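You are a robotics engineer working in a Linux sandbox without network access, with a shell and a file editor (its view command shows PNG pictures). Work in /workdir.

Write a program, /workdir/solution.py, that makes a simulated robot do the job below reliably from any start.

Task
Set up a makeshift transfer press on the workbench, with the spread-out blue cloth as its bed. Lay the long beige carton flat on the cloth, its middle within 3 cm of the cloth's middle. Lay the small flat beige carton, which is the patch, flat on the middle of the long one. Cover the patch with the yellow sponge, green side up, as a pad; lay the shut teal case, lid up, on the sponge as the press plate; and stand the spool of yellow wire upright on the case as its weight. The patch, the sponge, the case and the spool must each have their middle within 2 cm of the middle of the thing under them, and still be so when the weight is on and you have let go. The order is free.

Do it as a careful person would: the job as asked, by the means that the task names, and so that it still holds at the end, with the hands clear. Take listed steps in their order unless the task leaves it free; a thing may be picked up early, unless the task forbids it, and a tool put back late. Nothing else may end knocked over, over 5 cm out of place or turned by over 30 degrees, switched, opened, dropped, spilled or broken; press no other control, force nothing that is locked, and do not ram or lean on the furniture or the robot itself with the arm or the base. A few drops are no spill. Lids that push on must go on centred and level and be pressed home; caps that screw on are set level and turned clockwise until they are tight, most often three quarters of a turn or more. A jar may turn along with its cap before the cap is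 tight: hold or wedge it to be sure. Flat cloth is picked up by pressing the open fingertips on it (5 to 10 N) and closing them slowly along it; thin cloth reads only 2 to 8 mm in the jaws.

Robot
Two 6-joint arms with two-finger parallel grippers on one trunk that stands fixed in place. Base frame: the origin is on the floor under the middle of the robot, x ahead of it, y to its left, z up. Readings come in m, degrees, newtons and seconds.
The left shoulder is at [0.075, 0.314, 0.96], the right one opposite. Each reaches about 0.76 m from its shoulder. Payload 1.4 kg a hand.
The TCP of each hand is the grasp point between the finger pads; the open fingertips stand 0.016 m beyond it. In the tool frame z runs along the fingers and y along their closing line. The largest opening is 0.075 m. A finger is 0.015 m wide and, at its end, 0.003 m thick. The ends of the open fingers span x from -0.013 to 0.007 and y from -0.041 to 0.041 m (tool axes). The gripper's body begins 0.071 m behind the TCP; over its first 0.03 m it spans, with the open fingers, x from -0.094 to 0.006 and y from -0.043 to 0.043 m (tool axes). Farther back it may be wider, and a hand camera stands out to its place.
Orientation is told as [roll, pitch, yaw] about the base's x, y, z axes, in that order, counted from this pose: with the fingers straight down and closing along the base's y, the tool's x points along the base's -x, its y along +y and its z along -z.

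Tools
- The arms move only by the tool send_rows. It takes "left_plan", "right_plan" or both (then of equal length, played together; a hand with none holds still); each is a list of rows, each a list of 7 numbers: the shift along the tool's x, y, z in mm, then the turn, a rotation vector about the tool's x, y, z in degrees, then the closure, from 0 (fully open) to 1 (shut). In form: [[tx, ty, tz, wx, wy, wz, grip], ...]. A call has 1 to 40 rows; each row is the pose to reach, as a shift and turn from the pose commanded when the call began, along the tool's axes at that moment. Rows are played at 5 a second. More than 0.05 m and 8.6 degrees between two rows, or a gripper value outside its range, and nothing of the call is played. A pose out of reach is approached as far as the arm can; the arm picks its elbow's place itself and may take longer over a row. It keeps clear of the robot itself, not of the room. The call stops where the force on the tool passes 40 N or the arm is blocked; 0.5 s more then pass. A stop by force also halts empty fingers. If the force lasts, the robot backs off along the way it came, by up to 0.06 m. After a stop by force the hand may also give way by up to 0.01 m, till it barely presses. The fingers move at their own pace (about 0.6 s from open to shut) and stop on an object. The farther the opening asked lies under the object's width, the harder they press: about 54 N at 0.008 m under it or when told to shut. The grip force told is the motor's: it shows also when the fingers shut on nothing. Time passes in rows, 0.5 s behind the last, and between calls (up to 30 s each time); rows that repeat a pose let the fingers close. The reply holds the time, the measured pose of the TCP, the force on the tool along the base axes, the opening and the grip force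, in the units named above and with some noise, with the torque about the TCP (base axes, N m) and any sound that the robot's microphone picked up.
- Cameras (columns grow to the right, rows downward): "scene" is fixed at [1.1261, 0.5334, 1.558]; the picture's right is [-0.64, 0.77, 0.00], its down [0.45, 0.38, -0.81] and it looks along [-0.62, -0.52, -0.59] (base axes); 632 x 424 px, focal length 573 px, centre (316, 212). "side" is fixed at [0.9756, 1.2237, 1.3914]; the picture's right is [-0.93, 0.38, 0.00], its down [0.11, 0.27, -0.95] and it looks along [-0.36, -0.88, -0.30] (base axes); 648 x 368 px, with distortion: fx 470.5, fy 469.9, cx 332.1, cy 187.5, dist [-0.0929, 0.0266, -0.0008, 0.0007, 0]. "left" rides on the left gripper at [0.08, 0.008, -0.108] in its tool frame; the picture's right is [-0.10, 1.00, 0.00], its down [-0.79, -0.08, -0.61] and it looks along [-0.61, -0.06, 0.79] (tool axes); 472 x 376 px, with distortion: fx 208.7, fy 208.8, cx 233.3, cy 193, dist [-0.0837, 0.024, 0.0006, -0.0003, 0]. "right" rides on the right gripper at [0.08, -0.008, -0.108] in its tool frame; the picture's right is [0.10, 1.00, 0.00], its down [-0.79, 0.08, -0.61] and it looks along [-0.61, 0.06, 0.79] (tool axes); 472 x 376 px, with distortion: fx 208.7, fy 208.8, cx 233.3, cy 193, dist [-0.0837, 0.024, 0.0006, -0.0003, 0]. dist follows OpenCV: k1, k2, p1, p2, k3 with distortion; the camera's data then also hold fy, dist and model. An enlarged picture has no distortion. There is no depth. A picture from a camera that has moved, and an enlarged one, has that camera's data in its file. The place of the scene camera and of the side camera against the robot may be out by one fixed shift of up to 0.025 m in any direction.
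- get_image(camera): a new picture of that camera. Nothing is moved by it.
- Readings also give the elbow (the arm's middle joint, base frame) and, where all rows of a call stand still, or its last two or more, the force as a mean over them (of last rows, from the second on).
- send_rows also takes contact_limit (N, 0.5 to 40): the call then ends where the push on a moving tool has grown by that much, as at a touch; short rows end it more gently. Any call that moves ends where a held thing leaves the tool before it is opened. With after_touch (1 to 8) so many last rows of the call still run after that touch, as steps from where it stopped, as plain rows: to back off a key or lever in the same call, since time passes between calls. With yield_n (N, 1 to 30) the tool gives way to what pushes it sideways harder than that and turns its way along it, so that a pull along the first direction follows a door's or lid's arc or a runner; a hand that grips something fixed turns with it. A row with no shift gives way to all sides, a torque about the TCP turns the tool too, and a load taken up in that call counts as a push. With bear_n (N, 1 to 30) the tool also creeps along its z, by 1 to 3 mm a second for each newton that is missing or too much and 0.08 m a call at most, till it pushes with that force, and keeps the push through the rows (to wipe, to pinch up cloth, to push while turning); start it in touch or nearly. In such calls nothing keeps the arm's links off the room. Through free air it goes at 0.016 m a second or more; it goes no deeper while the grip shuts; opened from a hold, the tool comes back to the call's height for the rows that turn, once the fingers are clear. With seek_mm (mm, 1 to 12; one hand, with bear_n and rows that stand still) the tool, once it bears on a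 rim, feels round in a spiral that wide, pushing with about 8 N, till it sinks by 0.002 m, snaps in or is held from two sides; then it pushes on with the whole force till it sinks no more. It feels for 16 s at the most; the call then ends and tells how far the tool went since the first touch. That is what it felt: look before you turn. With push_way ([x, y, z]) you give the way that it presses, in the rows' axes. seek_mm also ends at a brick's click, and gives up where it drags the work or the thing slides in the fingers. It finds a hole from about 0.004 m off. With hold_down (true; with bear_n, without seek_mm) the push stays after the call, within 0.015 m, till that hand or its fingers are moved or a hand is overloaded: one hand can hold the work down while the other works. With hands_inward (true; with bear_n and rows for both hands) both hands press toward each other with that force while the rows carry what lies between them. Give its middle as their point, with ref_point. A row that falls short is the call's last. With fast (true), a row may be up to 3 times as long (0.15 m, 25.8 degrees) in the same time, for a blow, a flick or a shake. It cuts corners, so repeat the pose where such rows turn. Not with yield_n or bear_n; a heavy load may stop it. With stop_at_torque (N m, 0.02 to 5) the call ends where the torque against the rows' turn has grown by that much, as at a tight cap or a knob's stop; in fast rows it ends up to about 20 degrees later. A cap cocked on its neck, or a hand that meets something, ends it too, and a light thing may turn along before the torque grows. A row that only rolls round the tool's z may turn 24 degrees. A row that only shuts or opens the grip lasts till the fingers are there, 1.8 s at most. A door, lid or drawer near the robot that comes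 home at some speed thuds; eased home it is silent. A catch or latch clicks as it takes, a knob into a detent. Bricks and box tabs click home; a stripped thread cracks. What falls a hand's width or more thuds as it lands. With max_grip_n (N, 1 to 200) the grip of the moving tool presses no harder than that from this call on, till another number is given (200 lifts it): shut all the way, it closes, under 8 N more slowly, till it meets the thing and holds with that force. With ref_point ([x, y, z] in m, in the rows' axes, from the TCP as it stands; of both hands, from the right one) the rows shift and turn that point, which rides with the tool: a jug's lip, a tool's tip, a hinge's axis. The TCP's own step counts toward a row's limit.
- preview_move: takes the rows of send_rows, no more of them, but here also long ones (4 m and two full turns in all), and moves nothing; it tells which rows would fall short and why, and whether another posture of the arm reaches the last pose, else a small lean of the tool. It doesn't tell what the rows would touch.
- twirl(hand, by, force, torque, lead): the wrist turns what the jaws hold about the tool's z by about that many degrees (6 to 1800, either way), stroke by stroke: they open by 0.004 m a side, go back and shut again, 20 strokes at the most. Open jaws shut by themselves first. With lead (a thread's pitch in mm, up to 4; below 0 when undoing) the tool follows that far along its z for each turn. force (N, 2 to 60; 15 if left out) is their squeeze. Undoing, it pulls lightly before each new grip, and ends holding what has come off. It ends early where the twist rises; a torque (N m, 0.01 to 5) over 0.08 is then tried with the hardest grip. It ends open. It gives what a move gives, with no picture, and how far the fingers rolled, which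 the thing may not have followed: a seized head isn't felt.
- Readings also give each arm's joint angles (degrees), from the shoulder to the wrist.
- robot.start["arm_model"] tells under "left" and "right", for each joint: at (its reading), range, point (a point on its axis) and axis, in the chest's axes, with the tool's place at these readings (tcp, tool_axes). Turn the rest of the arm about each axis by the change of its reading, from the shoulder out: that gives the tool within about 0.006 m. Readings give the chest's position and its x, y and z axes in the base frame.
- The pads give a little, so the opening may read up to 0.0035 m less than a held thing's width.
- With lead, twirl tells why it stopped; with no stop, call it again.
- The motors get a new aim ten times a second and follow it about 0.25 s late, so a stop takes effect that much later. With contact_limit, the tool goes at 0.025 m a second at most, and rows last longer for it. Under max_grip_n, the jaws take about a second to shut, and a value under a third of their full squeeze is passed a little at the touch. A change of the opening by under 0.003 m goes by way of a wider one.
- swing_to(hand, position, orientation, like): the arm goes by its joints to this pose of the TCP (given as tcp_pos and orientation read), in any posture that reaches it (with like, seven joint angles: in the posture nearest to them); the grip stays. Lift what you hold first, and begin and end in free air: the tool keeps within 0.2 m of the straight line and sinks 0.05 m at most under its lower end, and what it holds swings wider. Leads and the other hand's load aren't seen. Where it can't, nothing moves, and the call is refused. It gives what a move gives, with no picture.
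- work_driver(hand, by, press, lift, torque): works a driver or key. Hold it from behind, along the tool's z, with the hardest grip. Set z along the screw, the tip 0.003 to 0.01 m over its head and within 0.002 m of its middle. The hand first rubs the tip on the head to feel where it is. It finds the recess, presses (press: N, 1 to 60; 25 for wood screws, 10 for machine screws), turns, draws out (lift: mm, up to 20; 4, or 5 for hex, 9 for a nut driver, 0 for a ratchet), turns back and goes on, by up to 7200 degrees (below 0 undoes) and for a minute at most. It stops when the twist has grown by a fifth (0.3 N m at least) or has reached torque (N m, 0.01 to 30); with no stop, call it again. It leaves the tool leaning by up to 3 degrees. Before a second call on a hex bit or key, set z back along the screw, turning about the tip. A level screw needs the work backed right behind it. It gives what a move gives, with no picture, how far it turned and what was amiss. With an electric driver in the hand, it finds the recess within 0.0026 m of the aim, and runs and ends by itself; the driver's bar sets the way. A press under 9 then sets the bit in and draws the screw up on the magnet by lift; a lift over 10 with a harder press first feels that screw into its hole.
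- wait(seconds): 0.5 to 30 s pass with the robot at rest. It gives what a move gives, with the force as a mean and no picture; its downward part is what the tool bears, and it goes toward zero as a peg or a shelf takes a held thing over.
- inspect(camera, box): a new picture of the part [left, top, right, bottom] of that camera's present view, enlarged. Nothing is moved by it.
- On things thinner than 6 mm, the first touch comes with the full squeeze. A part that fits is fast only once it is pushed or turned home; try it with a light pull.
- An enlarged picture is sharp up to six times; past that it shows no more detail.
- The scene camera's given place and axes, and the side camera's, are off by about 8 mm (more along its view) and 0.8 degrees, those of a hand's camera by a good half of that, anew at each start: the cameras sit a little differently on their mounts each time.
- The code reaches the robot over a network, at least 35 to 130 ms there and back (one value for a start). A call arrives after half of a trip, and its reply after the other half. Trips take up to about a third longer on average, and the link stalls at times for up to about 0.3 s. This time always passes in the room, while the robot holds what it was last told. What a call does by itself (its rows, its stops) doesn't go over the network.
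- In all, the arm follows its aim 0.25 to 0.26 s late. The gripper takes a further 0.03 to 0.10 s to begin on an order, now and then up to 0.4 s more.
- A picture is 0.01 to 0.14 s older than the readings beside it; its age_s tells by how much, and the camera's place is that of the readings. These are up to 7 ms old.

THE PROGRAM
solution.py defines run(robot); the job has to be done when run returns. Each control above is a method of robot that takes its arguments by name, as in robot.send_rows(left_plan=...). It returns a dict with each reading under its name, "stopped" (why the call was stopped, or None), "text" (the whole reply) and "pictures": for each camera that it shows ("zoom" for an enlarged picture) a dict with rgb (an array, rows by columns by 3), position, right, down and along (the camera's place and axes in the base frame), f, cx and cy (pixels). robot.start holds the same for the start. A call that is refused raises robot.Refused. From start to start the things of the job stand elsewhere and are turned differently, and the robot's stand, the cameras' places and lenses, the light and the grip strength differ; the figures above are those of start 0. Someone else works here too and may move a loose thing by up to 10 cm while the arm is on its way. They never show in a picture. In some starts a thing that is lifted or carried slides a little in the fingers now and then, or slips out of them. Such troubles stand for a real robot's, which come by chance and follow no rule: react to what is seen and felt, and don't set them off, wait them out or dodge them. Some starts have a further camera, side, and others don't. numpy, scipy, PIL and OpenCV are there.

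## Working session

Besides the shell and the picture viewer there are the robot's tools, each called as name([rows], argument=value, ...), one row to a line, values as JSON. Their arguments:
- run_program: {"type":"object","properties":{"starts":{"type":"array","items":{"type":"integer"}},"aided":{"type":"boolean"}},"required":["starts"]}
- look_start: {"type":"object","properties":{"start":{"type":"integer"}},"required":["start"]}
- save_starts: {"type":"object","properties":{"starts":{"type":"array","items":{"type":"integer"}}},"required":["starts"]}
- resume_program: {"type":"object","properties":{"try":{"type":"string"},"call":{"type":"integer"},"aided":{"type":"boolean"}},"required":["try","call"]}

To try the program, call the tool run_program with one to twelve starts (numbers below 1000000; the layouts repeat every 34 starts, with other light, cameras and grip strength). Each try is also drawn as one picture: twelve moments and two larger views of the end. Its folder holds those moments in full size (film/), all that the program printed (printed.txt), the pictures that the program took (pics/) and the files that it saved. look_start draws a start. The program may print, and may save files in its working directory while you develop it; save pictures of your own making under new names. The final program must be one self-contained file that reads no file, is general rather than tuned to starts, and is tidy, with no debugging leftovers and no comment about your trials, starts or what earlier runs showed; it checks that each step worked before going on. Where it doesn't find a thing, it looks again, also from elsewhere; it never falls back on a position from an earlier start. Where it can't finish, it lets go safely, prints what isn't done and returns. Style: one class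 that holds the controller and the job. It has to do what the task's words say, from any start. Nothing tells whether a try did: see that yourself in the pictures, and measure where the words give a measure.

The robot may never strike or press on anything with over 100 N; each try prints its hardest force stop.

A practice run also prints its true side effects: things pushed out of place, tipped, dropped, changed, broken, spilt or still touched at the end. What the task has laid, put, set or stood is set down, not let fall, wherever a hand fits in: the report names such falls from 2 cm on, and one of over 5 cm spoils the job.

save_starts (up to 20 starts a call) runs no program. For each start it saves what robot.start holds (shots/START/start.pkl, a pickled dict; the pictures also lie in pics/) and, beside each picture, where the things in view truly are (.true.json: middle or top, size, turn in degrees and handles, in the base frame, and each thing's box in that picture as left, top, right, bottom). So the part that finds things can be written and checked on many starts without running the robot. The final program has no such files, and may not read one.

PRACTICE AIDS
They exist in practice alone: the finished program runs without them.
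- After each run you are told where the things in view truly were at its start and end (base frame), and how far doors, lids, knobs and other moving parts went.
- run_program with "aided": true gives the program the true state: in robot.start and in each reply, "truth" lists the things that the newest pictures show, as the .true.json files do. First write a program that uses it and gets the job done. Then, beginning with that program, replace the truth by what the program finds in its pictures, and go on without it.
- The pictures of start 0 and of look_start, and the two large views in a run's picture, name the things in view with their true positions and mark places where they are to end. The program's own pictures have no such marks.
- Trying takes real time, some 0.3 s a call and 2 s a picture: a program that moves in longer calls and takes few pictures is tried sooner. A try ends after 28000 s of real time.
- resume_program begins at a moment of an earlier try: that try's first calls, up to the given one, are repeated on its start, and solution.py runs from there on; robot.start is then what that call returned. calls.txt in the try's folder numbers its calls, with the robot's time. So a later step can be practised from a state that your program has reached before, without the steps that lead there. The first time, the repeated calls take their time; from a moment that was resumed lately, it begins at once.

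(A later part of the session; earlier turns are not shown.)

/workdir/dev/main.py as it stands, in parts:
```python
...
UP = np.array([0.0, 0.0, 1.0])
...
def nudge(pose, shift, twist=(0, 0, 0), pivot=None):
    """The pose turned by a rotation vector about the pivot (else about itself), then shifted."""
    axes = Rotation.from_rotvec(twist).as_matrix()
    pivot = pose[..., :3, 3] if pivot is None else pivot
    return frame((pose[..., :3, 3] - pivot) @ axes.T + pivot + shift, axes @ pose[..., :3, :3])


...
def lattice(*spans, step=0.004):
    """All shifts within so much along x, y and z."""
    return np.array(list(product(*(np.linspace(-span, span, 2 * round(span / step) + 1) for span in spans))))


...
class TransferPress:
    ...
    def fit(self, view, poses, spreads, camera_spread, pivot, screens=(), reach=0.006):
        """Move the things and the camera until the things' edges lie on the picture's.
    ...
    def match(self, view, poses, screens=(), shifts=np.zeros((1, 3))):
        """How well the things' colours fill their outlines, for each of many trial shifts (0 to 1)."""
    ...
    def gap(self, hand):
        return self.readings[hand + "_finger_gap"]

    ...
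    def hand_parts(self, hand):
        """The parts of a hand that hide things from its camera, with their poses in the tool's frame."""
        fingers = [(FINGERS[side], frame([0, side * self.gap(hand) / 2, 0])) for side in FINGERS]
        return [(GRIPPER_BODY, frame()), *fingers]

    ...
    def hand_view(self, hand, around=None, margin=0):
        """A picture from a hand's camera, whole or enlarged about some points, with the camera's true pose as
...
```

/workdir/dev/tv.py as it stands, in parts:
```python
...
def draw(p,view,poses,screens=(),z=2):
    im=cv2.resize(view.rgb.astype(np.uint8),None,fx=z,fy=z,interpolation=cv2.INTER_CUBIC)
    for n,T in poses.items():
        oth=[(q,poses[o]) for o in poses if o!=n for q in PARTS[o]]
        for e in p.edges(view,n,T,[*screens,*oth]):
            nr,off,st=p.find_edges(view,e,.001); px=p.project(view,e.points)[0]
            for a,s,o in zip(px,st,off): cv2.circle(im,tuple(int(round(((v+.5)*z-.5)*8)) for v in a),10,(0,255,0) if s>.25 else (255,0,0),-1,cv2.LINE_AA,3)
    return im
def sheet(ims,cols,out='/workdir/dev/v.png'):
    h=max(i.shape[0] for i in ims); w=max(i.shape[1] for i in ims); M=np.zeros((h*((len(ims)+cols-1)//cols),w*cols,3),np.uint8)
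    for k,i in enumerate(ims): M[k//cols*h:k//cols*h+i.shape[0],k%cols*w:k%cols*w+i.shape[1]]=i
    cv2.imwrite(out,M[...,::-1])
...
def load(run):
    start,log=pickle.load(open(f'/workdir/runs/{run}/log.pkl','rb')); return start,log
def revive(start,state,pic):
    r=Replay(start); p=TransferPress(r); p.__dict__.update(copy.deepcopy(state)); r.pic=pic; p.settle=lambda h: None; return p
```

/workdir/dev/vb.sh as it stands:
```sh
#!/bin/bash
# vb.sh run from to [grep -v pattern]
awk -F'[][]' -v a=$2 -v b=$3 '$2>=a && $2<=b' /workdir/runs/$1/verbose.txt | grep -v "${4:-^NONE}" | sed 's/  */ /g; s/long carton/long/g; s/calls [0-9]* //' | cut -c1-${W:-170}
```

View /workdir/dev/v.png

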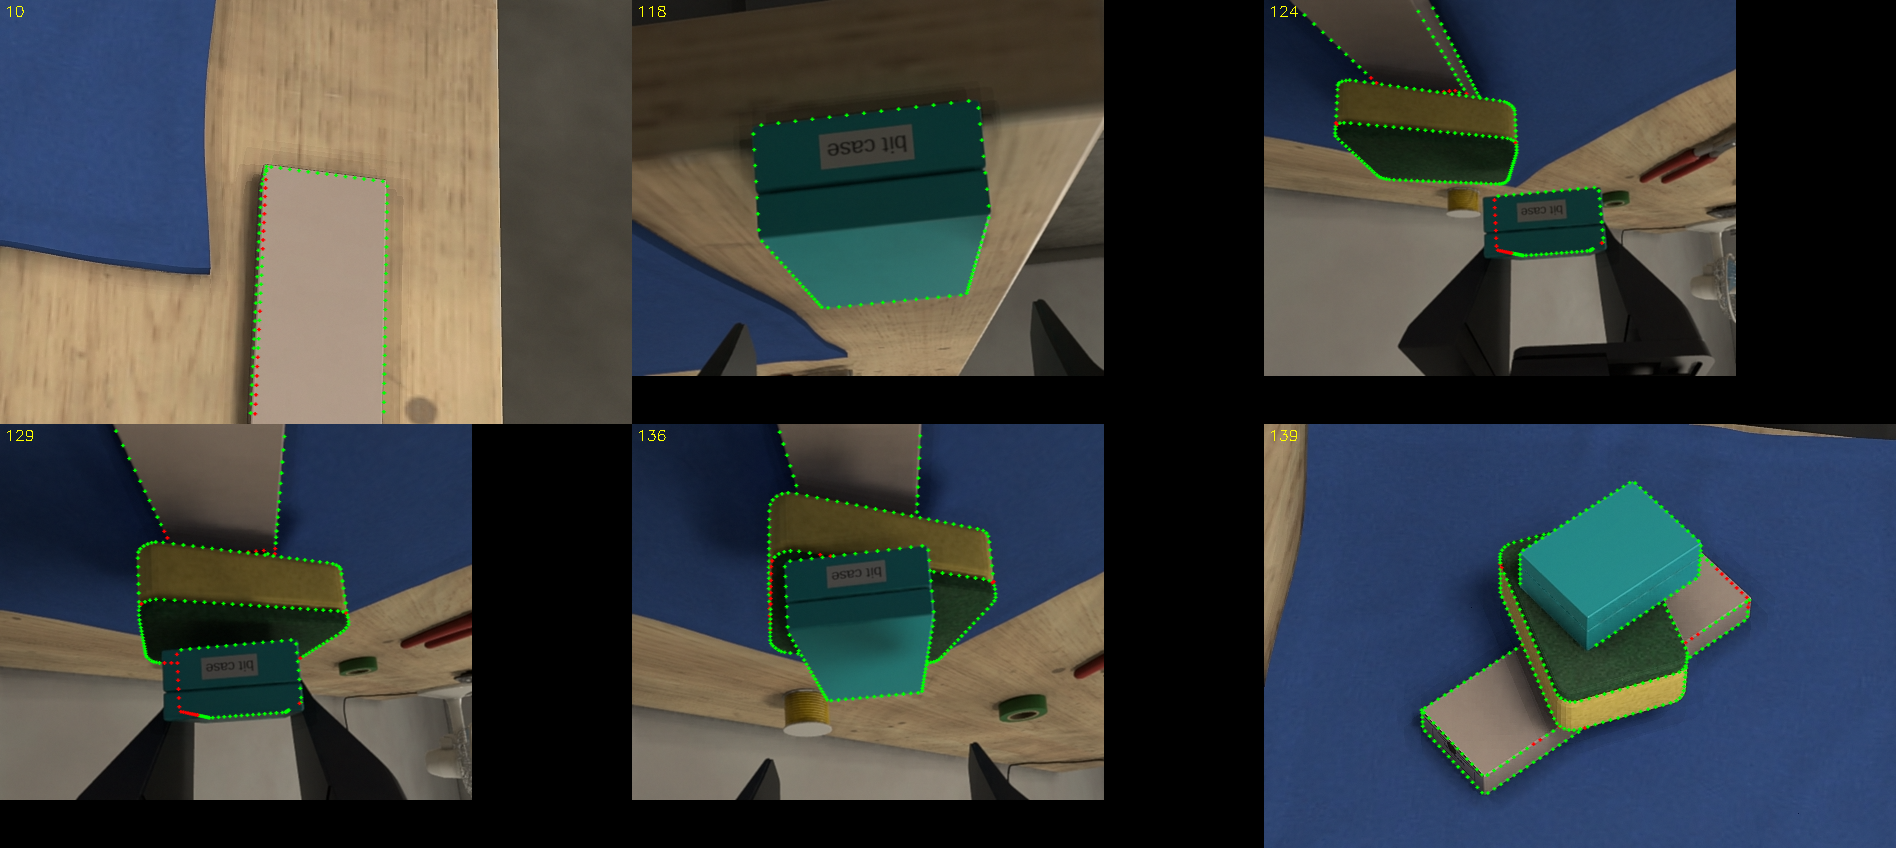

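```bash
cd /workdir/dev; cat th.py; cat > t18.py <<'E'
from tv import *
np.set_printoptions(precision=1)
start,log=load(sys.argv[1]); ims=[]
for kind,n,b,args,pic,truth,a in log:
    if str(n) in sys.argv[2:]:
        p=revive(start,b,pic); h=args[0]; v=p.hand_view(h,np.zeros((1,3)),0); v.pose=v.mount; name,held=p.held[h]; scr=p.hand_parts(h)
        print(n,'prior',held[:3,3]*1000,'gap',p.gap(h),'mount err',p.mount_errors[h]*1000); ims.append(draw(p,v,{name:held},scr,z=2))
        shifts = lattice(0.028, 0, 0.028); un=4*np.linalg.norm(shifts,axis=1); k=np.argmax(p.match(v,{name:held},scr,shifts)-un)
        for g in (held,nudge(held,shifts[k])):
            moved,found=p.fit(v,{name:g},{name:[.004,.001,.004,0,0,0]},[0]*6,UP,scr)
            print('   ',g[:3,3]*1000,'->',moved[name][:3,3]*1000,found,p.match(v,moved,scr)); ims.append(draw(p,v,moved,scr,z=2))
ims=[i[250:650,300:800] for i in ims]
sheet(ims,3)
E
python t18.py 043_start1073 124 152
```

```text
# replay held fits: score of each guess, and error against truth along the held direction
from tv import *
np.set_printoptions(precision=1)
_f=TransferPress.fit; R=[]
def f(p,view,poses,*a,**k):
    r=_f(p,view,poses,*a,**k)
    if np.allclose(view.pose,view.mount,atol=1e-4):
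        n=list(poses)[0]; R.append((poses[n][:3,3]*1000,r[0][n][:3,3]*1000,round(float(r[1][n]),2),round(float(p.match(view,r[0],a[3])[0]),2)))
    return r
TransferPress.fit=f
for run in sorted(sum((glob.glob('/workdir/runs/'+a+'*') for a in sys.argv[1:]),[])):
    start,log=pickle.load(open(run+'/log.pkl','rb'))
    for kind,n,b,args,pic,truth,a in log:
        if kind!='look' or not truth or not b['held']: continue
        p=revive(start,b,pic); h,names=args[:2]; R.clear(); name=b['held'][h][0]
        view=p.hand_view(h,p.corners(name,p.tool(h)@p.held[h][1]),20); p.see_held(h,view)
        q=revive(start,a,pic); e=None
        if names:
            c=lambda k: np.array(truth[TN[k]]['centre'])
            e=((q.tool(h)@p.held[h][1])[:2,3]-q.places[names[0]][:2,3]-(c(name)-c(names[0]))[:2])*1000
        d=np.linalg.norm(p.held[h][1]-b['held'][h][1])*1000
        if (e is not None and np.linalg.norm(e)>5) or d>5 or max(r[2]+r[3] for r in R)<1.1: print(run[-11:],n,name[:5],'err',e,f'moved {d:.0f}',' | '.join(f'{r[0]}->{r[1]} f{r[2]} m{r[3]}' for r in R))
124 prior [10.4  0.  18.4] gap 0.0495 mount err [-1.2  0.5  6.1]
    [10.4  0.  18.4] -> [11.1 -0.5 18.3] {'case': np.float64(0.6163428484327983)} [0.6]
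    [ 6.4  0.  22.4] -> [ 2.5  1.2 27.6] {'case': np.float64(0.790215642391335)} [0.9]
152 prior [10.7 -0.  18.4] gap 0.0496 mount err [-1.2  0.5  6.1]
    [10.7 -0.  18.4] -> [ 8.6 -0.7 18.6] {'case': np.float64(0.7109827683938549)} [0.6]
    [ 6.7  0.  26.4] -> [ 1.1  1.7 34.6] {'case': np.float64(0.7941841270342465)} [0.9]
```

View /workdir/dev/v.png

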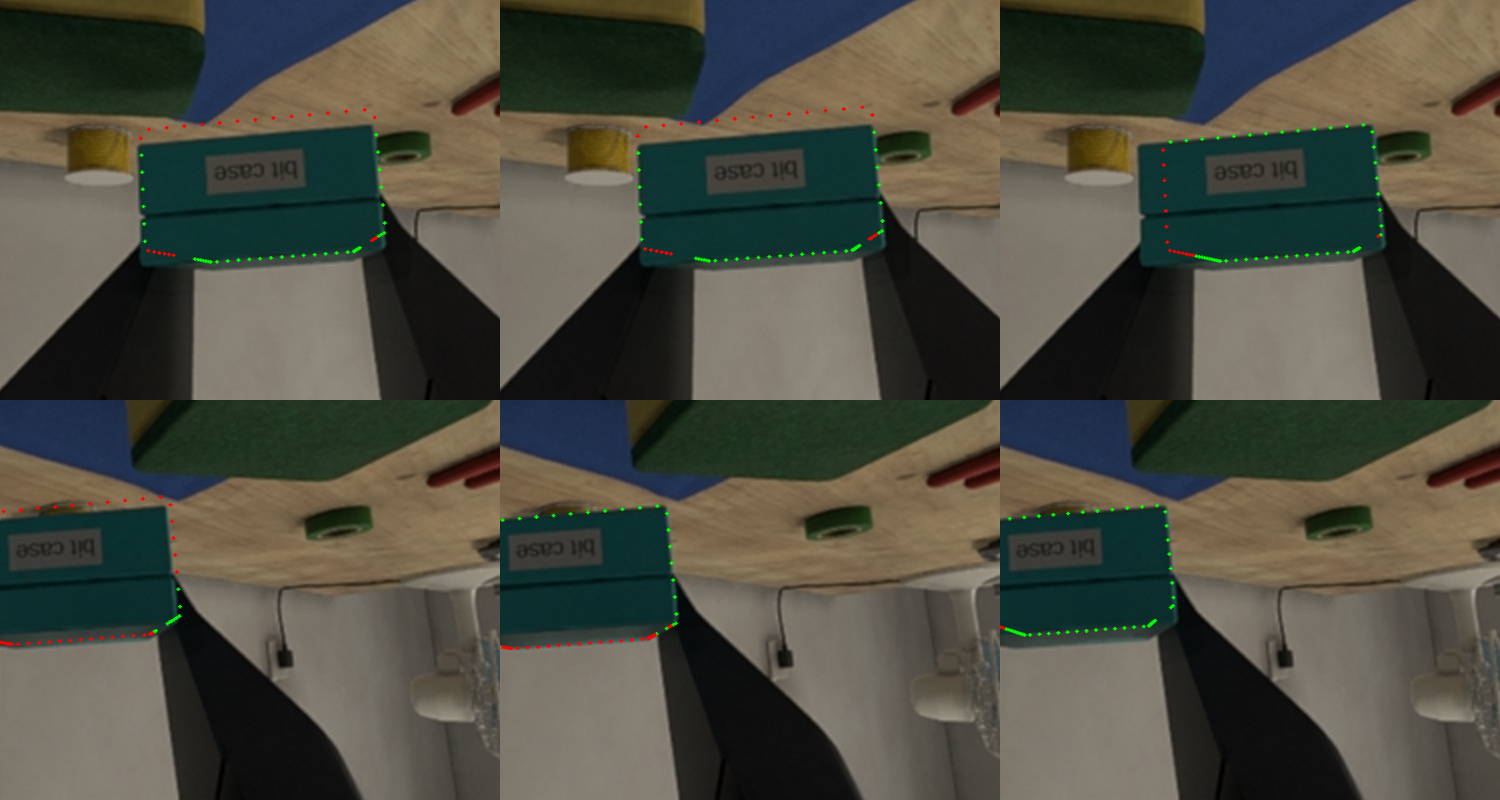

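```bash
cd /workdir/dev; time OMP_NUM_THREADS=1 python th.py 032 033 036 037 043 2>&1 | grep -v "start1058\|start1024\|t1058\|t1024" | sed 's/  */ /g; s/\[ /[/g' | cut -c1-200 > a.txt; wc -l a.txt; cat a.txt
```

```text
78 a.txt
032_start17 60 patch err [6.6 -3. ] moved 1 [8.6 0. 18.1]->[9.7 0.1 17.2] f0.89 m0.61 | [16.6 0. 2.1]->[15. -0.1 9.4] f0.78 m0.57
032_start23 57 patch err [6.3 -4.1] moved 3 [12.2 -0. 17.3]->[11.8 0.3 14.6] f0.58 m0.38 | [12.2 0. 17.3]->[11.8 0.3 14.6] f0.58 m0.38
032_start23 62 patch err [6.2 -5.7] moved 2 [11.8 0.3 14.6]->[12.8 0.3 12.8] f0.78 m0.51 | [11.8 0.3 18.6]->[11.6 0.5 14.9] f0.79 m0.46
032_start24 29 long err None moved 5 [-8.5 0. 39.5]->[-11.3 -0.6 35.3] f0.63 m0.53 | [-8.5 0. 35.5]->[-11.2 -0.6 34.9] f0.62 m0.55
032_start24 33 long err None moved 3 [-11.3 -0.6 35.3]->[-13. -0.5 32.8] f0.62 m0.44 | [-11.3 -0.6 35.3]->[-13. -0.5 32.8] f0.62 m0.44
032_start31 91 spong err [-7.5 -4. ] moved 2 [9.1 -0. 21.3]->[10.5 -0. 23.1] f0.92 m0.98 | [9.1 0. 25.3]->[10.5 -0.1 23.2] f0.92 m0.98
032_start31 125 case err [16.7 -10.8] moved 1 [1.9 2.4 32.6]->[1.6 3.2 33.8] f0.78 m0.85 | [1.9 2.4 32.6]->[1.6 3.2 33.8] f0.78 m0.85
032_start31 153 case err [4.6 -4.1] moved 1 [11. -0. 19.9]->[11.6 -0. 19.4] f0.99 m0.74 | [11. -0. 19.9]->[11.6 -0. 19.4] f0.99 m0.74
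032_start31 177 spool err [-7.6 -0.6] moved 1 [22.3 -0. 24.8]->[21.9 0.1 24.6] f0.71 m0.74 | [22.3 0. 20.8]->[21.8 0.1 24.5] f0.65 m0.73
032_start49 202 spool err [-1.2 -0.7] moved 5 [17.1 -0. 23.7]->[21.8 0.2 26.4] f0.62 m0.74 | [21.1 0. 27.7]->[21.8 0.2 26.5] f0.63 m0.74
032_start50 32 long err None moved 6 [5.7 -0. 18. ]->[8.8 -0.1 23.2] f1.0 m0.92 | [9.7 0. 22. ]->[8.8 -0.1 23.3] f1.0 m0.92
032_start50 57 patch err [5.4 -4.1] moved 1 [7.6 -0. 17.9]->[8. -0.2 18. ] f0.98 m0.75 | [7.6 0. 17.9]->[8. -0.2 18. ] f0.98 m0.75
/032_start6 130 case err [-0.5 0.5] moved 24 [11.3 0. 18.7]->[11.5 -0.3 20.6] f0.35 m0.16 | [31.3 0. 30.7]->[28.7 -0.4 34.6] f0.84 m0.79
/032_start6 157 spool err [-8.2 -16.9] moved 1 [15. 0. 23.1]->[16. 0.5 23.9] f0.67 m0.67 | [15. 0. 19.1]->[16.2 0.5 23.4] f0.65 m0.69
33_start201 89 patch err [6.1 2.8] moved 2 [7.2 0. 20.1]->[4.9 0.1 20.9] f0.99 m0.83 | [3.2 0. 24.1]->[4.4 0.2 21.7] f0.99 m0.84
33_start201 171 spool err [-2.7 2.1] moved 6 [17.1 0. 20.2]->[11.3 0.2 23.1] f0.73 m0.69 | [9.1 0. 28.2]->[10.9 0.2 23.9] f0.74 m0.69
33_start204 111 spong err [-1.9 -1.9] moved 12 [8.3 -0. 26.8]->[11.7 -0.6 28. ] f0.12 m0.19 | [16.3 0. 34.8]->[18.8 -0.8 32. ] f0.59 m0.77
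33_start204 165 spool err [0.4 1.2] moved 6 [14.7 -0. 21.9]->[16.3 -0. 27.5] f0.63 m0.5 | [14.7 0. 29.9]->[15.6 -0.1 29. ] f0.56 m0.51
33_start204 169 spool err [2.7 1. ] moved 0 [16.3 -0. 27.5]->[16.2 0. 27.6] f0.56 m0.51 | [16.3 -0. 23.5]->[16.7 0.2 26.5] f0.57 m0.51
33_start205 137 case err [1.8 1.8] moved 5 [8.9 0. 18.2]->[13.6 -0. 20.8] f0.69 m0.59 | [16.9 0. 14.2]->[13.8 0. 20.2] f0.7 m0.6
33_start206 216 spool err [3.7 -0.3] moved 6 [17.4 -0. 22.2]->[11.3 0.4 23.7] f0.74 m0.65 | [13.4 0. 14.2]->[11.5 0.4 23.2] f0.73 m0.65
33_start207 31 long err None moved 20 [-9.6 -0. 38.7]->[-5.2 0.8 36.7] f0.47 m0.43 | [-1.6 0. 34.7]->[3. -0.9 22.9] f0.73 m0.71
33_start207 185 spool err [-6.9 -5.4] moved 2 [17.2 -0. 21.9]->[16.9 1.8 20.8] f0.58 m0.47 | [13.2 0. 21.9]->[16.8 1.8 21. ] f0.57 m0.5
33_start208 93 spong err [-4.1 -1.2] moved 5 [13.2 -0. 18.4]->[13.9 -0.3 17.3] f0.49 m0.43 | [9.2 0. 18.4]->[10. -0.1 14.2] f1.0 m0.73
33_start209 45 long err None moved 9 [-20.7 -0. 54.5]->[-23.7 -1.8 55. ] f0.37 m0.4 | [-28.7 0. 58.5]->[-29.5 -1. 57.4] f0.54 m0.57
33_start209 74 patch err [1.6 -0.1] moved 6 [11.2 0. 18.3]->[9.5 -0. 21.6] f0.65 m0.69 | [7.2 0. 22.3]->[6.9 -0.1 23. ] f0.77 m0.77
33_start209 173 spool err [4.3 -3.6] moved 3 [7.5 -0. 16.5]->[6.7 0.2 19.1] f0.68 m0.61 | [3.5 0. 20.5]->[6.3 0.2 19.6] f0.64 m0.62
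33_start211 129 case err [5.1 -0.7] moved 1 [10.5 -0. 17.3]->[9.4 -0.4 18. ] f0.99 m0.99 | [10.5 0. 17.3]->[9.4 -0.4 18. ] f0.99 m0.99
33_start212 29 long err None moved 34 [4.5 0. 32.2]->[-1.2 -0.1 44.9] f0.3 m0.39 | [20.5 0. 8.2]->[21.1 1.8 2.9] f0.6 m0.73
33_start212 103 spong err [-7.1 -4. ] moved 3 [13.7 0. 21.1]->[16.2 0.2 23.3] f0.98 m1.0 | [17.7 0. 21.1]->[16.2 0.2 23.3] f0.98 m1.0
33_start212 156 spool err [-6. -4.9] moved 3 [11.7 0. 26.4]->[14.2 0.4 25. ] f0.97 m0.89 | [11.7 0. 30.4]->[14.1 0.4 25.1] f0.97 m0.89
36_start213 225 spool err [0.4 -1. ] moved 5 [18.5 0. 20.9]->[18.5 0.4 25.9] f0.61 m0.59 | [14.5 0. 28.9]->[17.4 0.2 28.1] f0.63 m0.6
36_start214 74 long err None moved 21 [-16.7 -0. 34.6]->[-16.5 -0.7 36.6] f0.4 m0.38 | [-20.7 0. 50.6]->[-24.4 0. 53.9] f0.67 m0.56
36_start219 172 spool err [-1.5 -0.6] moved 5 [15.2 0. 21.8]->[19. 0.2 25.5] f0.61 m0.53 | [19.2 0. 17.8]->[19.4 0.2 24.6] f0.57 m0.56
36_start220 66 patch err [4.4 -3.7] moved 1 [9. 0. 18.8]->[7.6 -0.4 18.8] f0.99 m0.74 | [9. 0. 18.8]->[7.6 -0.4 18.8] f0.99 m0.74
36_start222 134 spong err [-4.4 -2.5] moved 2 [10.1 0. 25.2]->[10.1 -0. 22.7] f0.94 m0.96 | [10.1 0. 25.2]->[10.1 -0. 22.7] f0.94 m0.96
36_start224 36 long err None moved 15 [-15.2 0. 58.3]->[-20.2 -0.6 55.7] f0.56 m0.46 | [-31.2 0. 66.3]->[-29.8 -0.1 61.7] f0.67 m0.64
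36_start224 152 case err [0.9 -1.8] moved 8 [9.6 -0.4 14.4]->[13.6 -0.7 20.7] f0.98 m0.94 | [17.6 -0.4 14.4]->[13.9 -0.7 20.8] f0.97 m0.94
36_start226 147 spong err [8.8 -0.5] moved 2 [11.5 -0. 23.5]->[12.8 0.3 24.4] f0.99 m0.99 | [11.5 0. 23.5]->[12.8 0.3 24.4] f0.99 m0.99
36_start226 201 spool err [6.1 -3.2] moved 4 [18.8 -0. 23. ]->[20.4 0.3 26.3] f0.72 m0.7 | [18.8 0. 27. ]->[20.2 0.3 26.7] f0.71 m0.68
36_start230 180 case err [-0.9 0.3] moved 17 [6. -0. 20.2]->[8.5 0.4 21.8] f0.43 m0.34 | [18. 0. 32.2]->[16.1 0.3 34. ] f0.97 m0.77
36_start234 151 spong err [-5.2 -1. ] moved 5 [16.8 -0. 22.2]->[21.2 0.3 23.9] f0.78 m0.98 | [20.8 0. 22.2]->[21.3 0.3 23.9] f0.75 m0.98
36_start234 177 case err [6.7 4.3] moved 8 [9.4 -0. 19.8]->[8.6 -0. 27.3] f0.49 m0.84 | [5.4 0. 27.8]->[4. -0.4 32. ] f0.58 m0.79
36_start234 181 case err [9.8 4.8] moved 7 [8.6 -0. 27.3]->[4. -0.3 32.1] f0.62 m0.79 | [8.6 -0. 27.3]->[4. -0.3 32.1] f0.62 m0.79
36_start235 89 spong err [-6.8 -2.7] moved 1 [9.5 0. 24.2]->[10.3 0.1 25.1] f0.92 m0.98 | [9.5 0. 28.2]->[10.3 0. 25.2] f0.95 m0.98
36_start235 142 spool err [-8.7 0.2] moved 2 [19.5 0. 21.8]->[20.1 0. 23.2] f0.71 m0.67 | [19.5 0. 17.8]->[20.3 -0. 22.7] f0.7 m0.66
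36_start240 76 patch err [4.5 -2.5] moved 4 [9.4 -0. 16.1]->[11.8 -0.5 12.4] f1.0 m0.72 | [9.4 0. 12.1]->[12.7 -0.5 11. ] f1.0 m0.72
37_start213 180 spool err [3.5 -0.2] moved 7 [27.2 -0. 24.8]->[26.8 0.2 32. ] f0.66 m0.62 | [23.2 0. 36.8]->[25.2 -0.3 36.8] f0.71 m0.64
37_start215 88 spong err [4.8 1.9] moved 1 [9.4 0. 22.9]->[8.6 0.1 22.8] f0.97 m0.96 | [9.4 0. 22.9]->[8.6 0.1 22.8] f0.97 m0.96
37_start215 142 spool err [8.3 -2. ] moved 4 [16.9 0. 20.2]->[15.2 0.2 24.3] f0.71 m0.66 | [16.9 0. 16.2]->[15.5 0.2 23.7] f0.69 m0.65
37_start221 67 patch err [16.3 -10.1] moved 4 [11.5 -0. 16.1]->[9.6 1.2 19.5] f0.62 m0.54 | [7.5 0. 24.1]->[6.9 0.6 24.5] f0.64 m0.56
37_start221 72 patch err [15.3 -11. ] moved 1 [9.6 1.2 19.5]->[9.2 1.4 20.4] f0.58 m0.58 | [13.6 1.2 15.5]->[11.6 2.2 15.6] f0.78 m0.56
37_start223 151 spool err [0.2 0.9] moved 24 [14.3 0. 28.1]->[15.7 0.3 26.6] f0.31 m0.22 | [30.3 0. 44.1]->[28.6 0.2 47. ] f0.87 m0.84
37_start227 66 patch err [1.5 -0.8] moved 7 [12.6 -0. 17.5]->[14.1 0. 10.4] f0.84 m0.55 | [12.6 0. 17.5]->[14.1 0. 10.4] f0.84 m0.55
37_start228 123 case err [-0. 0.7] moved 5 [8.8 -0.3 17.4]->[13.2 -0. 20.1] f0.69 m0.67 | [4.8 -0.3 45.4]->[-0.9 0. 55.2] f0.64 m0.69
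37_start240 28 long err None moved 9 [-0.2 -0. 29.2]->[2.6 -2. 25.6] f0.59 m0.7 | [-0.2 0. 25.2]->[4.5 -0.1 21.1] f0.71 m0.64
037_start94 64 patch err [9.8 -13.1] moved 2 [11.7 -0. 15.1]->[9.7 -0.2 15.9] f0.85 m0.63 | [7.7 0. 15.1]->[9.4 -0.3 16.4] f0.85 m0.62
037_start94 68 patch err [9. -13.5] moved 0 [9.7 -0.2 15.9]->[9.6 -0.3 15.8] f0.85 m0.59 | [9.7 -0.2 11.9]->[10.4 -0.1 14.3] f0.85 m0.57
3_start1004 93 patch err [4.8 3.3] moved 6 [9. -0. 17.]->[11.6 -0.2 12. ] f0.77 m0.62 | [9. 0. 21.]->[9.8 -0.7 15.1] f0.7 m0.63
3_start1004 162 case err [0.4 1.5] moved 6 [9.8 0. 19.6]->[10.7 -0.6 14.1] f0.78 m0.7 | [9.8 0. 19.6]->[10.7 -0.6 14.1] f0.78 m0.7
3_start1006 33 long err None moved 0 [-45.7 -0. 40.7]->[-45.9 0.1 40.1] f0.26 m0.26 | [-37.7 0. 52.7]->[-38.1 -1.7 49.4] f0.57 m0.42
3_start1006 37 long err None moved 17 [-45.7 -0. 40.7]->[-46.7 -0.2 41.6] f0.42 m0.24 | [-37.7 0. 56.7]->[-37.7 -1. 55.8] f0.67 m0.68
3_start1018 119 case err [5.9 -3. ] moved 11 [10.5 -0. 19.5]->[13.6 -0.6 20.8] f0.38 m0.32 | [14.5 0. 27.5]->[13.8 0.3 29.8] f0.61 m0.83
3_start1030 86 long err None moved 6 [-7.6 0. 39.9]->[-11.1 -1. 45.1] f0.69 m0.59 | [-11.6 0. 39.9]->[-11.2 -1. 45.2] f0.69 m0.59
3_start1030 183 case err [-5.5 3.2] moved 3 [10.2 -0. 17.2]->[9.9 0.1 14.5] f1.0 m1.0 | [10.2 0. 13.2]->[10. 0.1 14.4] f1.0 m1.0
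3_start1030 188 case err [-6.7 3.6] moved 0 [9.9 0.1 14.5]->[10. 0.1 14.4] f1.0 m0.98 | [9.9 0.1 14.5]->[10. 0.1 14.4] f1.0 m0.98
3_start1039 63 patch err [0.7 0.4] moved 0 [11.1 -0.1 19.2]->[11. -0.2 18.9] f0.55 m0.44 | [19.1 -0.1 23.2]->[20.4 0.7 24.1] f0.36 m0.55
3_start1039 129 case err [6.9 -3.3] moved 11 [8.4 -0. 18. ]->[6.7 0.3 28.9] f0.63 m0.81 | [4.4 0. 30. ]->[4.8 0.3 31.7] f0.54 m0.79
3_start1039 133 case err [10.5 -7.3] moved 3 [6.7 0.3 28.9]->[4.8 0.6 31.6] f0.67 m0.77 | [2.7 0.3 32.9]->[4.4 0.7 32.3] f0.66 m0.77
3_start1071 76 patch err [13.9 -10.6] moved 2 [13.5 -0. 15.9]->[12.2 -1. 16.2] f0.8 m0.39 | [13.5 0. 11.9]->[13.4 -1.1 14.3] f0.75 m0.38
3_start1071 80 patch err [11.3 -11.3] moved 1 [12.2 -1. 16.2]->[12. -1.3 16.7] f0.74 m0.39 | [12.2 -1. 12.2]->[13.2 -1.3 14.6] f0.76 m0.39
3_start1071 136 spong err [-6.5 -1. ] moved 1 [15.2 0. 22.2]->[16.3 0.1 22.1] f0.9 m1.0 | [15.2 0. 22.2]->[16.3 0.1 22.1] f0.9 m1.0
3_start1071 167 case err [0.9 3.6] moved 7 [8.6 0. 17.1]->[12.6 0.7 11.2] f1.0 m0.99 | [12.6 0. 13.1]->[12.7 0.7 11. ] f1.0 m0.99
3_start1073 124 case err [7.5 -4.7] moved 12 [10.4 0. 18.4]->[11.1 -0.5 18.3] f0.62 m0.65 | [6.4 0. 22.4]->[2.5 1.2 27.6] f0.79 m0.87
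3_start1073 129 case err [10.2 -7.5] moved 0 [2.5 1.2 27.6]->[2.5 1.3 28.1] f0.78 m0.86 | [10.5 1.2 15.6]->[8.8 -0.4 15.4] f0.73 m0.75
3_start1073 152 case err [15.6 -13.4] moved 19 [10.7 -0. 18.4]->[8.6 -0.7 18.6] f0.71 m0.63 | [6.7 0. 26.4]->[1.1 1.7 34.6] f0.79 m0.85
3_start1073 156 case err [16.4 -13.6] moved 2 [1.1 1.7 34.6]->[0.4 2. 36.8] f0.77 m0.84 | [9.1 1.7 22.6]->[2.3 1.4 33.2] f0.8 m0.85
3_start1092 168 spool err [2.1 -0.1] moved 5 [13.8 0. 19. ]->[9.1 0.4 16.5] f0.67 m0.63 | [5.8 0. 19. ]->[8.7 0.4 17.1] f0.66 m0.63
real	2m30.532s
user	2m20.447s
sys	0m5.015s
```

```bash
cd /workdir; W=150 dev/vb.sh 043_start1024 0 215 "RAISED\|glide\|travel\|== pick\|== put" | head -110
```

```text
[14] survey [541.7 -45.7] [0.526, -0.067, 0.903] []
[14] spool [ 823. -113.5 900. ] y61 t0.0 TRUE [ 806. -133. 920.] y233 t0
[14] case [362.9 94.2 900. ] y45 t0.0 TRUE [349. 73. 908.] y225 t0
[14] sponge [ 692.5 -297.6 900. ] y45 t0.0 TRUE [ 676. -315. 916.] y90 tNone
[14] patch [457.6 222.6 900. ] y102 t0.0 TRUE [443. 201. 906.] y-78 t0
[14] long [624.2 338.8 900. ] y45 t0.0 TRUE [609. 317. 908.] y225 t0
[14] == move ['long'] clock 10.3 real 17
[14] grip left (0.0,) 0.0748 0.1
[20] calib left [ 0.2 -1.7 0. ] {'scene': array([ 0.1, -0.2, 4.9]), 'left': array([ 0.1, -0.2, 5. ]), 'right': array([ 0.1, -0.2, 5.1])}
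[20] grip left (0.0, 10) 0.0748 0.0
[23] look left True err [11.7 16. 8.4] [ 0.5 -0.5 -0.4] {'long': 0.99}
[23] long [624.2 338.8 900. ] y47 t0.0 TRUE [609. 317. 908.] y225 t0
[26] look left True err [10.4 20. 6.2] [ 1.2 -1. -1.1] {'long': 0.91}
[26] long [624.2 338.8 900. ] y47 t0.0 TRUE [609. 317. 908.] y225 t0
[26] grip left (0.0,) 0.0748 0.0
[28] grip left (1.0, 30) 0.049 29.2
[32] look left False err [10.4 20. 6.2] [ 1.2 -1. -1.1] {}
[32] held long 0.84 [ 8.4 0.2 15.6] [542.1 -45.9 948.6] y-36 t0.4 TRUE [526. -68. 954.] y143 t3
[35] look left False err [10.4 20. 6.2] [ 1.2 -1. -1.1] {}
[35] held long 0.77 [ 8.4 0.2 15.5] [539.2 -45.8 918.8] y-36 t0.6 TRUE [523. -68. 924.] y142 t2
[38] grip left (0.0,) 0.0749 0.1
[41] look left True err [ 9.9 19.9 4.8] [-0.5 -2.4 0.7] {'long': 0.99}
[41] long [544.5 -46.5 906. ] y-37 t0.0 TRUE [528. -70. 913.] y142 t0
[47] survey [541.9 -46. ] [0.526, -0.067, 0.903] ['long']
[47] spool [ 822.9 -113.5 900. ] y66 t0.0 TRUE [ 806. -133. 920.] y233 t0
[47] case [362.8 93.9 900. ] y45 t0.0 TRUE [349. 73. 908.] y225 t0
[47] sponge [ 692.5 -297.5 900. ] y45 t0.0 TRUE [ 676. -315. 916.] y90 tNone
[47] patch [457.3 222.5 900. ] y102 t0.0 TRUE [443. 201. 906.] y-78 t0
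[47] long [542.9 -50.6 906. ] y-38 t0.0 TRUE [528. -70. 913.] y142 t0
[47] == move ['patch'] clock 69.1 real 83
[47] grip left (0.0, 10) 0.0749 0.2
[50] look left True err [ 7. 14.3 8.2] [ 0.3 -2.3 -0. ] {'patch': 1.0}
[50] patch [457.3 222.5 900. ] y103 t0.0 TRUE [443. 201. 906.] y-78 t0
[53] look left False err [ 7. 14.3 8.2] [ 0.3 -2.3 -0. ] {'patch': 0.26}
[53] patch [457.3 222.5 900. ] y103 t0.0 TRUE [488. 250. 906.] y-84 t0
[63] survey [541.9 -45.9] [0.526, -0.067, 0.903] ['long']
[63] spool [ 822.9 -113.5 900. ] y74 t0.0 TRUE [ 806. -133. 920.] y233 t0
[63] case [362.8 93.9 900. ] y45 t0.0 TRUE [349. 73. 908.] y225 t0
[63] sponge [ 692.5 -297.6 900. ] y45 t0.0 TRUE [ 676. -315. 916.] y90 tNone
[63] long [542.9 -50.6 906. ] y-38 t0.0 TRUE [528. -70. 913.] y142 t0
[63] patch [502.9 271.6 900. ] y96 t0.0 TRUE [488. 250. 906.] y-84 t0
[63] == move ['patch'] clock 82.4 real 101
[63] grip left (0.0, 10) 0.0749 0.0
[66] look left True err [ 5.8 17.8 12.5] [-0. -2.3 0.3] {'patch': 1.0}
[66] patch [502.9 271.6 900. ] y97 t0.0 TRUE [488. 250. 906.] y-84 t0
[69] look left True err [ 7.1 18.5 10.6] [ 0.2 -2.5 0. ] {'patch': 1.0}
[69] patch [502.9 271.6 900. ] y98 t0.0 TRUE [488. 250. 906.] y-84 t0
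[70] grip left (np.float64(0.1),) 0.0681 0.0
[72] grip left (1.0, 15) 0.0415 15.7
[76] look left True err [ 7.9 19.9 6.9] [-1. -2.7 1.2] {'long': 0.96}
[76] long [542.9 -50.6 906. ] y-37 t0.0 TRUE [528. -70. 913.] y142 t0
[76] held patch 0.97 [11. -0.2 16.5] [575.1 20.1 956.8] y54 t1.8 TRUE [562. 0. 962.] y233 t4
[80] look left True err [10. 17.3 3.1] [-0.6 -0.8 0.8] {'long': 0.85}
[80] long [542.9 -50.6 906. ] y-36 t0.0 TRUE [528. -70. 913.] y142 t0
[80] held patch 0.92 [11.1 -0. 16.2] [543.9 -53.6 934.3] y54 t1.8 TRUE [529. -73. 941.] y233 t3
[86] grip left (0.0,) 0.075 0.0
[89] look left True err [11. 13.9 4.6] [-0.7 -2.1 0.9] {'long': 1.0, 'patch': 0.6}
[89] long [542.8 -50.6 906. ] y-37 t0.0 TRUE [528. -70. 913.] y142 t0
[89] patch [542.5 -50.2 922.7] y54 t0.4 TRUE [527. -71. 927.] y233 t0
[93] survey [541.9 -46. ] [0.526, -0.067, 0.903] ['long', 'patch']
[93] spool [ 822.9 -113.6 900. ] y80 t0.0 TRUE [ 806. -133. 920.] y233 t0
[93] case [362.8 93.9 900. ] y45 t0.0 TRUE [349. 73. 908.] y225 t0
[93] sponge [ 692.5 -297.6 900. ] y45 t0.0 TRUE [ 676. -315. 916.] y90 tNone
[93] long [542.8 -50.6 906. ] y-38 t0.0 TRUE [528. -70. 913.] y142 t0
[93] patch [542.6 -51.5 921.9] y53 t1.0 TRUE [527. -71. 927.] y233 t0
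[93] == move ['sponge'] clock 132.9 real 156
[93] grip right (0.0,) 0.0751 0.1
[102] calib right [-6.9 -1.9 6.6] {'scene': array([ 0.1, -0.2, 4.9]), 'left': array([ 0.1, -0.2, 5. ]), 'right': array([ 0.1, -0.2, 5.1])}
[102] grip right (0.0, 10) 0.0751 0.1
[105] look right True err [14.2 17.8 -2. ] [ 0.4 1.1 -0.5] {'sponge': 0.99}
[105] sponge [ 692.5 -297.6 900. ] y43 t0.0 TRUE [ 676. -315. 916.] y90 tNone
[108] look right True err [13.9 17.2 -2.6] [ 0.6 1.3 -0.7] {'sponge': 1.0}
[108] sponge [ 692.5 -297.6 900. ] y43 t0.0 TRUE [ 676. -315. 916.] y90 tNone
[108] grip right (0.0,) 0.0751 0.1
[110] grip right (1.0, 7) 0.0559 4.3
[114] look right True err [ 9.3 13.9 -3.2] [ 1.2 1. -1.6] {'long': 0.96, 'patch': 0.92}
[114] long [542.9 -50.6 906. ] y-39 t0.0 TRUE [528. -70. 913.] y142 t0
[114] patch [542.3 -51. 921.8] y51 t0.3 TRUE [527. -71. 927.] y233 t0
[114] held sponge 0.95 [ 9.2 0.3 14.7] [ 541.7 -138.3 969.2] y27 t1.5 TRUE [ 531. -156. 984.] y90 tNone
[118] look right False err [13.2 13.3 -3.7] [ 1.3 1.1 -1.6] {'long': 0.92, 'patch': 0.32}
[118] long [542.8 -50.5 906. ] y-40 t0.0 TRUE [528. -70. 913.] y142 t0
[118] patch [542.3 -51. 921.8] y51 t0.3 TRUE [527. -71. 927.] y233 t0
[118] held sponge 0.95 [ 9.3 0.2 14.6] [544.9 -51.7 947.6] y27 t0.2 TRUE [531. -70. 963.] y90 tNone
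[121] grip right (0.0,) 0.0751 0.1
[124] look right True err [11.8 14.2 -3.7] [ 1.2 1.1 -1.6] {'long': 0.93, 'patch': 0.0, 'sponge': 0.59}
[124] long [542.6 -50.6 906. ] y-40 t0.0 TRUE [528. -70. 913.] y142 t0
[124] patch [542.3 -51. 921.8] y51 t0.3 TRUE [527. -71. 927.] y233 t0
[124] sponge [543.5 -50.8 933.8] y28 t0.7 TRUE [528. -70. 949.] y90 tNone
[128] survey [540.1 -49.1] [0.526, -0.067, 0.903] ['long', 'patch', 'sponge']
[128] spool [ 822.9 -113.5 900. ] y88 t0.0 TRUE [ 806. -133. 920.] y233 t0
[128] case [362.8 93.9 900. ] y45 t0.0 TRUE [349. 73. 908.] y225 t0
[128] long [542.8 -50.7 906. ] y-38 t0.0 TRUE [528. -70. 913.] y142 t0
[128] patch [542.5 -51. 922. ] y52 t0.0 TRUE [527. -71. 927.] y233 t0
[128] sponge [543.8 -50.5 934. ] y30 t0.2 TRUE [528. -70. 949.] y90 tNone
[128] == move ['case'] clock 187.5 real 262
[128] grip right (0.0, 10) 0.0751 0.0
[131] look right True err [13.2 12.7 -3.9] [ 1.6 0.9 -1.9] {'case': 1.0}
[131] case [362.8 93.9 900. ] y43 t0.0 TRUE [349. 73. 908.] y225 t0
[134] look right True err [14.3 12.4 -4. ] [ 1.5 1.3 -1.8] {'case': 1.0}
[134] case [362.8 93.9 900. ] y43 t0.0 TRUE [349. 73. 908.] y225 t0
[134] grip right (0.0,) 0.0751 0.1
[136] grip right (1.0, 25) 0.0497 23.1
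[140] look right True err [12.8 17.2 -3.3] [ 1.7 1. -2. ] {'long': 0.97, 'patch': 0.0, 'sponge': 0.98}
[140] long [542.9 -50.7 906. ] y-39 t0.0 TRUE [528. -70. 913.] y142 t0
[140] patch [542.5 -51. 922. ] y52 t0.0 TRUE [527. -71. 927.] y233 t0
[140] sponge [543. -51. 934.] y28 t0.6 TRUE [528. -70. 949.] y90 tNone
[140] held case 0.63 [18.7 0.5 28.2] [503. 19.8 991.7] y28 t1.0 TRUE [491. 1. 993.] y210 t14
[144] look right True err [11.3 15.8 -2.1] [ 1.1 1. -1.5] {'long': 0.98, 'patch': 0.0, 'sponge': 0.63}
[144] long [542.9 -50.7 906. ] y-40 t0.0 TRUE [528. -70. 913.] y142 t0
[144] patch [542.5 -51. 922. ] y52 t0.0 TRUE [527. -71. 927.] y233 t0
```

```bash
cd /workdir; W=135 dev/vb.sh 043_start1024 144 200 "RAISED\|== pick\|== put\|\] *long \|spool\|grip" | head -44; echo; W=135 dev/vb.sh 043_start1058 0 150 "RAISED\|== pick\|== put\|glide\|travel\|spool\|sponge\|case\|patch\|grip\|held" | head -40
```

```text
[144] look right True err [11.3 15.8 -2.1] [ 1.1 1. -1.5] {'long': 0.98, 'patch': 0.0, 'sponge': 0.63}
[144] patch [542.5 -51. 922. ] y52 t0.0 TRUE [527. -71. 927.] y233 t0
[144] sponge [543.5 -50.7 934. ] y28 t0.4 TRUE [528. -70. 949.] y90 tNone
[144] held case 0.77 [16.7 0.4 30.7] [543.7 -50.9 979.8] y27 t1.0 TRUE [531. -69. 981.] y209 t13
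[146] glide right [ 537.5 -54.1 1008.5] y-153 t38.0 miss [-1.1 -1. 1.1] slack 50 F [-0.6, -0.9, -0.1] gap 0.0491
[147] glide right [537.5 -54.1 998.5] y-153 t38.0 miss [10.1 3. 11.6] slack 56 F [3.3, -0.7, 5.1] gap 0.0491
[149] glide right [ 523.9 -62.3 1061.9] y-153 t39.0 miss [-3. -0.9 -8.9] slack 34 F [-1.0, -0.6, -3.3] gap 0.075
[152] look right True err [28.7 29.3 -1. ] [ 1.5 2.3 -1.8] {'long': 0.03, 'patch': 0.0, 'sponge': 0.09, 'case': 0.43}
[152] patch [542.5 -51. 922. ] y52 t0.0 TRUE [513. -49. 927.] y220 t1
[152] sponge [543.5 -50.7 934. ] y28 t0.4 TRUE [496. -48. 949.] y90 tNone
[152] case [558.7 -53.3 965.7] y-162 t0.4 TRUE [561. -83. 946.] y-38 t90
[153] travel right [ 310. -302.1 1080. ] y180 t28.0 miss [ 0.6 1.1 -2.5] slack 28 F [3.4, 1.5, 2.5] gap 0.075
[157] survey [540.3 -47.4] [0.526, -0.067, 0.903] ['long', 'patch', 'sponge']
[157] patch [510.9 -28.6 922. ] y52 t0.0 TRUE [513. -49. 927.] y220 t1
[157] sponge [511. -28.8 934.1] y26 t0.5 TRUE [496. -48. 949.] y90 tNone
[157] == look_around [] clock 232.2 real 352
[158] travel left [ 335.5 100.7 1060. ] y144 t22.0 miss [ 0.3 -2.4 -1.1] slack 25 F [-2.5, 3.0, -3.1] gap 0.075
[162] == move ['sponge', False] clock 237.8 real 358
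[163] travel right [ 488.1 -40.2 1040.8] y-154 t32.4 miss [-0.9 -0.6 -1.3] slack 59 F [-4.6, -3.2, -3.2] gap 0.075
[165] look right True err [12.7 13.4 0.6] [ 1.6 2.2 -1.9] {'long': 0.03, 'patch': 0.0, 'sponge': 0.99}
[165] patch [510.9 -28.6 922. ] y52 t0.0 TRUE [513. -49. 927.] y220 t1
[165] sponge [510.4 -32. 934. ] y24 t0.6 TRUE [496. -48. 949.] y90 tNone
[166] glide right [498.3 -37.1 996. ] y-155 t31.9 miss [ 0.3 -0.9 1.1] slack 60 F [-4.6, -4.1, -2.5] gap 0.075
[168] look right True err [11.6 8.9 -0.8] [ 1.7 2.1 -1.9] {'long': 0.03, 'patch': 0.0, 'sponge': 1.0}
[168] patch [510.9 -28.6 922. ] y52 t0.0 TRUE [513. -49. 927.] y220 t1
[168] sponge [509. -35.1 933.9] y25 t0.5 TRUE [496. -48. 949.] y90 tNone
[169] glide right [505.3 -36.5 960.7] y-155 t31.9 miss [ 0.4 1.1 -0.5] slack 70 F [-1.3, -1.6, 1.3] gap 0.075
[171] glide right [506. -34.6 994.5] y-156 t31.9 miss [-0.7 -1. -2.1] slack 50 F [-4.1, -2.5, -2.5] gap 0.0529
[172] travel right [ 556.3 -189. 967.3] y-167 t31.9 miss [0.4 1. 0.1] slack 73 F [8.8, 1.7, 2.9] gap 0.0529
[175] look right False err [11.6 8.9 -0.8] [ 1.7 2.1 -1.9] {}
[175] held sponge 0.95 [13.3 0.1 23.2] [ 557.6 -187.9 939.5] y13 t0.3 TRUE [ 545. -197. 955.] y90 tNone
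[176] glide right [ 558.4 -188.6 946.8] y-167 t31.9 miss [1.9 0.1 3. ] slack 81 F [4.3, 2.8, 3.2] gap 0.0529
[178] look right False err [11.6 8.9 -0.8] [ 1.7 2.1 -1.9] {}
[178] held sponge 0.68 [13.3 -0. 24.3] [ 562.1 -188.1 922.1] y13 t0.9 TRUE [ 549. -198. 939.] y90 tNone
[181] glide right [ 557.8 -188.6 941.7] y-167 t31.9 miss [-0.5 -0.2 1. ] slack 84 F [-5.9, -0.5, -0.8] gap 0.0529
[182] glide right [ 557.8 -188.6 937.7] y-167 t31.9 miss [-3.1 -0.4 -5.8] slack 86 F [0.4, 0.3, 2.6] gap 0.053
[184] glide right [ 539.3 -192.4 990.8] y-167 t30.5 miss [-1.7 0.6 -5.2] slack 68 F [-0.9, 0.2, -3.5] gap 0.0747
[186] look right True err [ 9.6 9.3 -1.1] [ 0.7 1.4 -1.3] {'sponge': 0.99}
[186] sponge [ 555.6 -188.8 906. ] y13 t0.0 TRUE [ 543. -201. 922.] y90 tNone
[187] travel left [ 310. 299.9 1080. ] y180 t28.0 miss [1.1 2.4 0.3] slack 25 F [-0.6, -1.9, -1.2] gap 0.075
[188] travel right [ 310. -302.1 1080. ] y180 t28.0 miss [-0.8 -1. 3.3] slack 30 F [1.7, 0.2, 1.4] gap 0.0747
[192] survey [540.6 -46.5] [0.526, -0.065, 0.903] ['long', 'patch']
[192] patch [558.5 -53.7 922. ] y142 t2.5 TRUE [513. -49. 927.] y220 t0
[192] case [ 651.7 -106.6 906. ] y-162 t0.0 TRUE [ 579. -151. 930.] y134 t90

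[12] survey [523.9 -79.3] [0.526, -0.067, 0.903] []
[12] long [604.3 311.3 900. ] y-135 t0.0 TRUE [609. 317. 908.] y225 t0
[12] == look_around [] clock 10.2 real 15
[17] == move ['long'] clock 18.1 real 21
[23] calib left [-3.7 -1.6 0.6] {'scene': array([ 0.1, -0.3, 5.3]), 'left': array([ 0.2, -0.3, 5.3]), 'right': array([ 0.1, -0.3, 5.3])
[27] look left True err [ -8.6 -14.4 6. ] [ 1.1 -0.5 -1.1] {'long': 0.98}
[27] long [604.3 311.3 900. ] y-133 t0.0 TRUE [609. 317. 908.] y225 t0
[30] look left True err [ -9.7 -10.8 5.1] [ 1.5 -0.8 -1.5] {'long': 0.91}
[30] long [604.3 311.3 900. ] y-134 t0.0 TRUE [609. 317. 908.] y225 t0
[36] look left False err [ -9.7 -10.8 5.1] [ 1.5 -0.8 -1.5] {}
[39] look left False err [ -9.7 -10.8 5.1] [ 1.5 -0.8 -1.5] {}
[48] look left True err [-10.1 -11.1 4.6] [-0.2 -2.3 0.2] {'long': 1.0}
[48] long [525.8 -80.4 906. ] y140 t0.0 TRUE [530. -73. 913.] y138 t0
[57] survey [523.8 -79.2] [0.526, -0.067, 0.903] []
[57] == look_around [] clock 74.5 real 95
[62] == move ['long'] clock 81.8 real 101
[65] look left True err [-10.5 -3. 5. ] [-0.5 -2.5 0.5] {'long': 1.0}
[65] long [526.1 -70.1 906. ] y140 t0.0 TRUE [530. -73. 913.] y138 t0
[68] look left True err [-8.2 1.2 4.7] [-0.3 -2.5 0.3] {'long': 1.0}
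[68] long [526.1 -70.1 906. ] y140 t0.0 TRUE [530. -73. 913.] y138 t0
[74] look left False err [-8.2 1.2 4.7] [-0.3 -2.5 0.3] {}
[77] look left False err [-8.2 1.2 4.7] [-0.3 -2.5 0.3] {}
[85] look left True err [-7. 1. 4.3] [-0.4 -2.4 0.4] {'long': 1.0}
[85] long [523.9 -79.2 906. ] y140 t0.0 TRUE [525. -83. 913.] y139 t0
[91] survey [523.6 -79.5] [0.526, -0.067, 0.903] []
[91] == look_around [] clock 119.2 real 151
[96] == move ['long'] clock 125.6 real 158
[99] look left True err [-6.7 8.5 4.8] [-0.5 -2.5 0.5] {'long': 1.0}
[99] long [525.7 -68.6 906. ] y140 t0.0 TRUE [525. -83. 913.] y139 t0
[102] look left True err [-4.7 13. 4.8] [-0.3 -2.4 0.4] {'long': 0.99}
[102] long [525.7 -68.6 906. ] y140 t0.0 TRUE [525. -83. 913.] y139 t0
[108] look left False err [-4.7 13. 4.8] [-0.3 -2.4 0.4] {}
[111] look left False err [-4.7 13. 4.8] [-0.3 -2.4 0.4] {}
[117] look left True err [-4.1 11.6 4.1] [-0.7 -2.2 0.7] {'long': 1.0}
[117] long [525.7 -80.1 906. ] y140 t0.0 TRUE [523. -96. 913.] y139 t0
[124] survey [523.6 -79.5] [0.526, -0.067, 0.903] []
[124] == look_around [] clock 160.6 real 213
[129] == move ['long'] clock 167.1 real 220
[132] look left True err [-4.5 20.7 5.2] [-0.6 -2.5 0.7] {'long': 1.0}
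[132] long [527.3 -69.4 906. ] y140 t0.0 TRUE [523. -96. 913.] y139 t0
```

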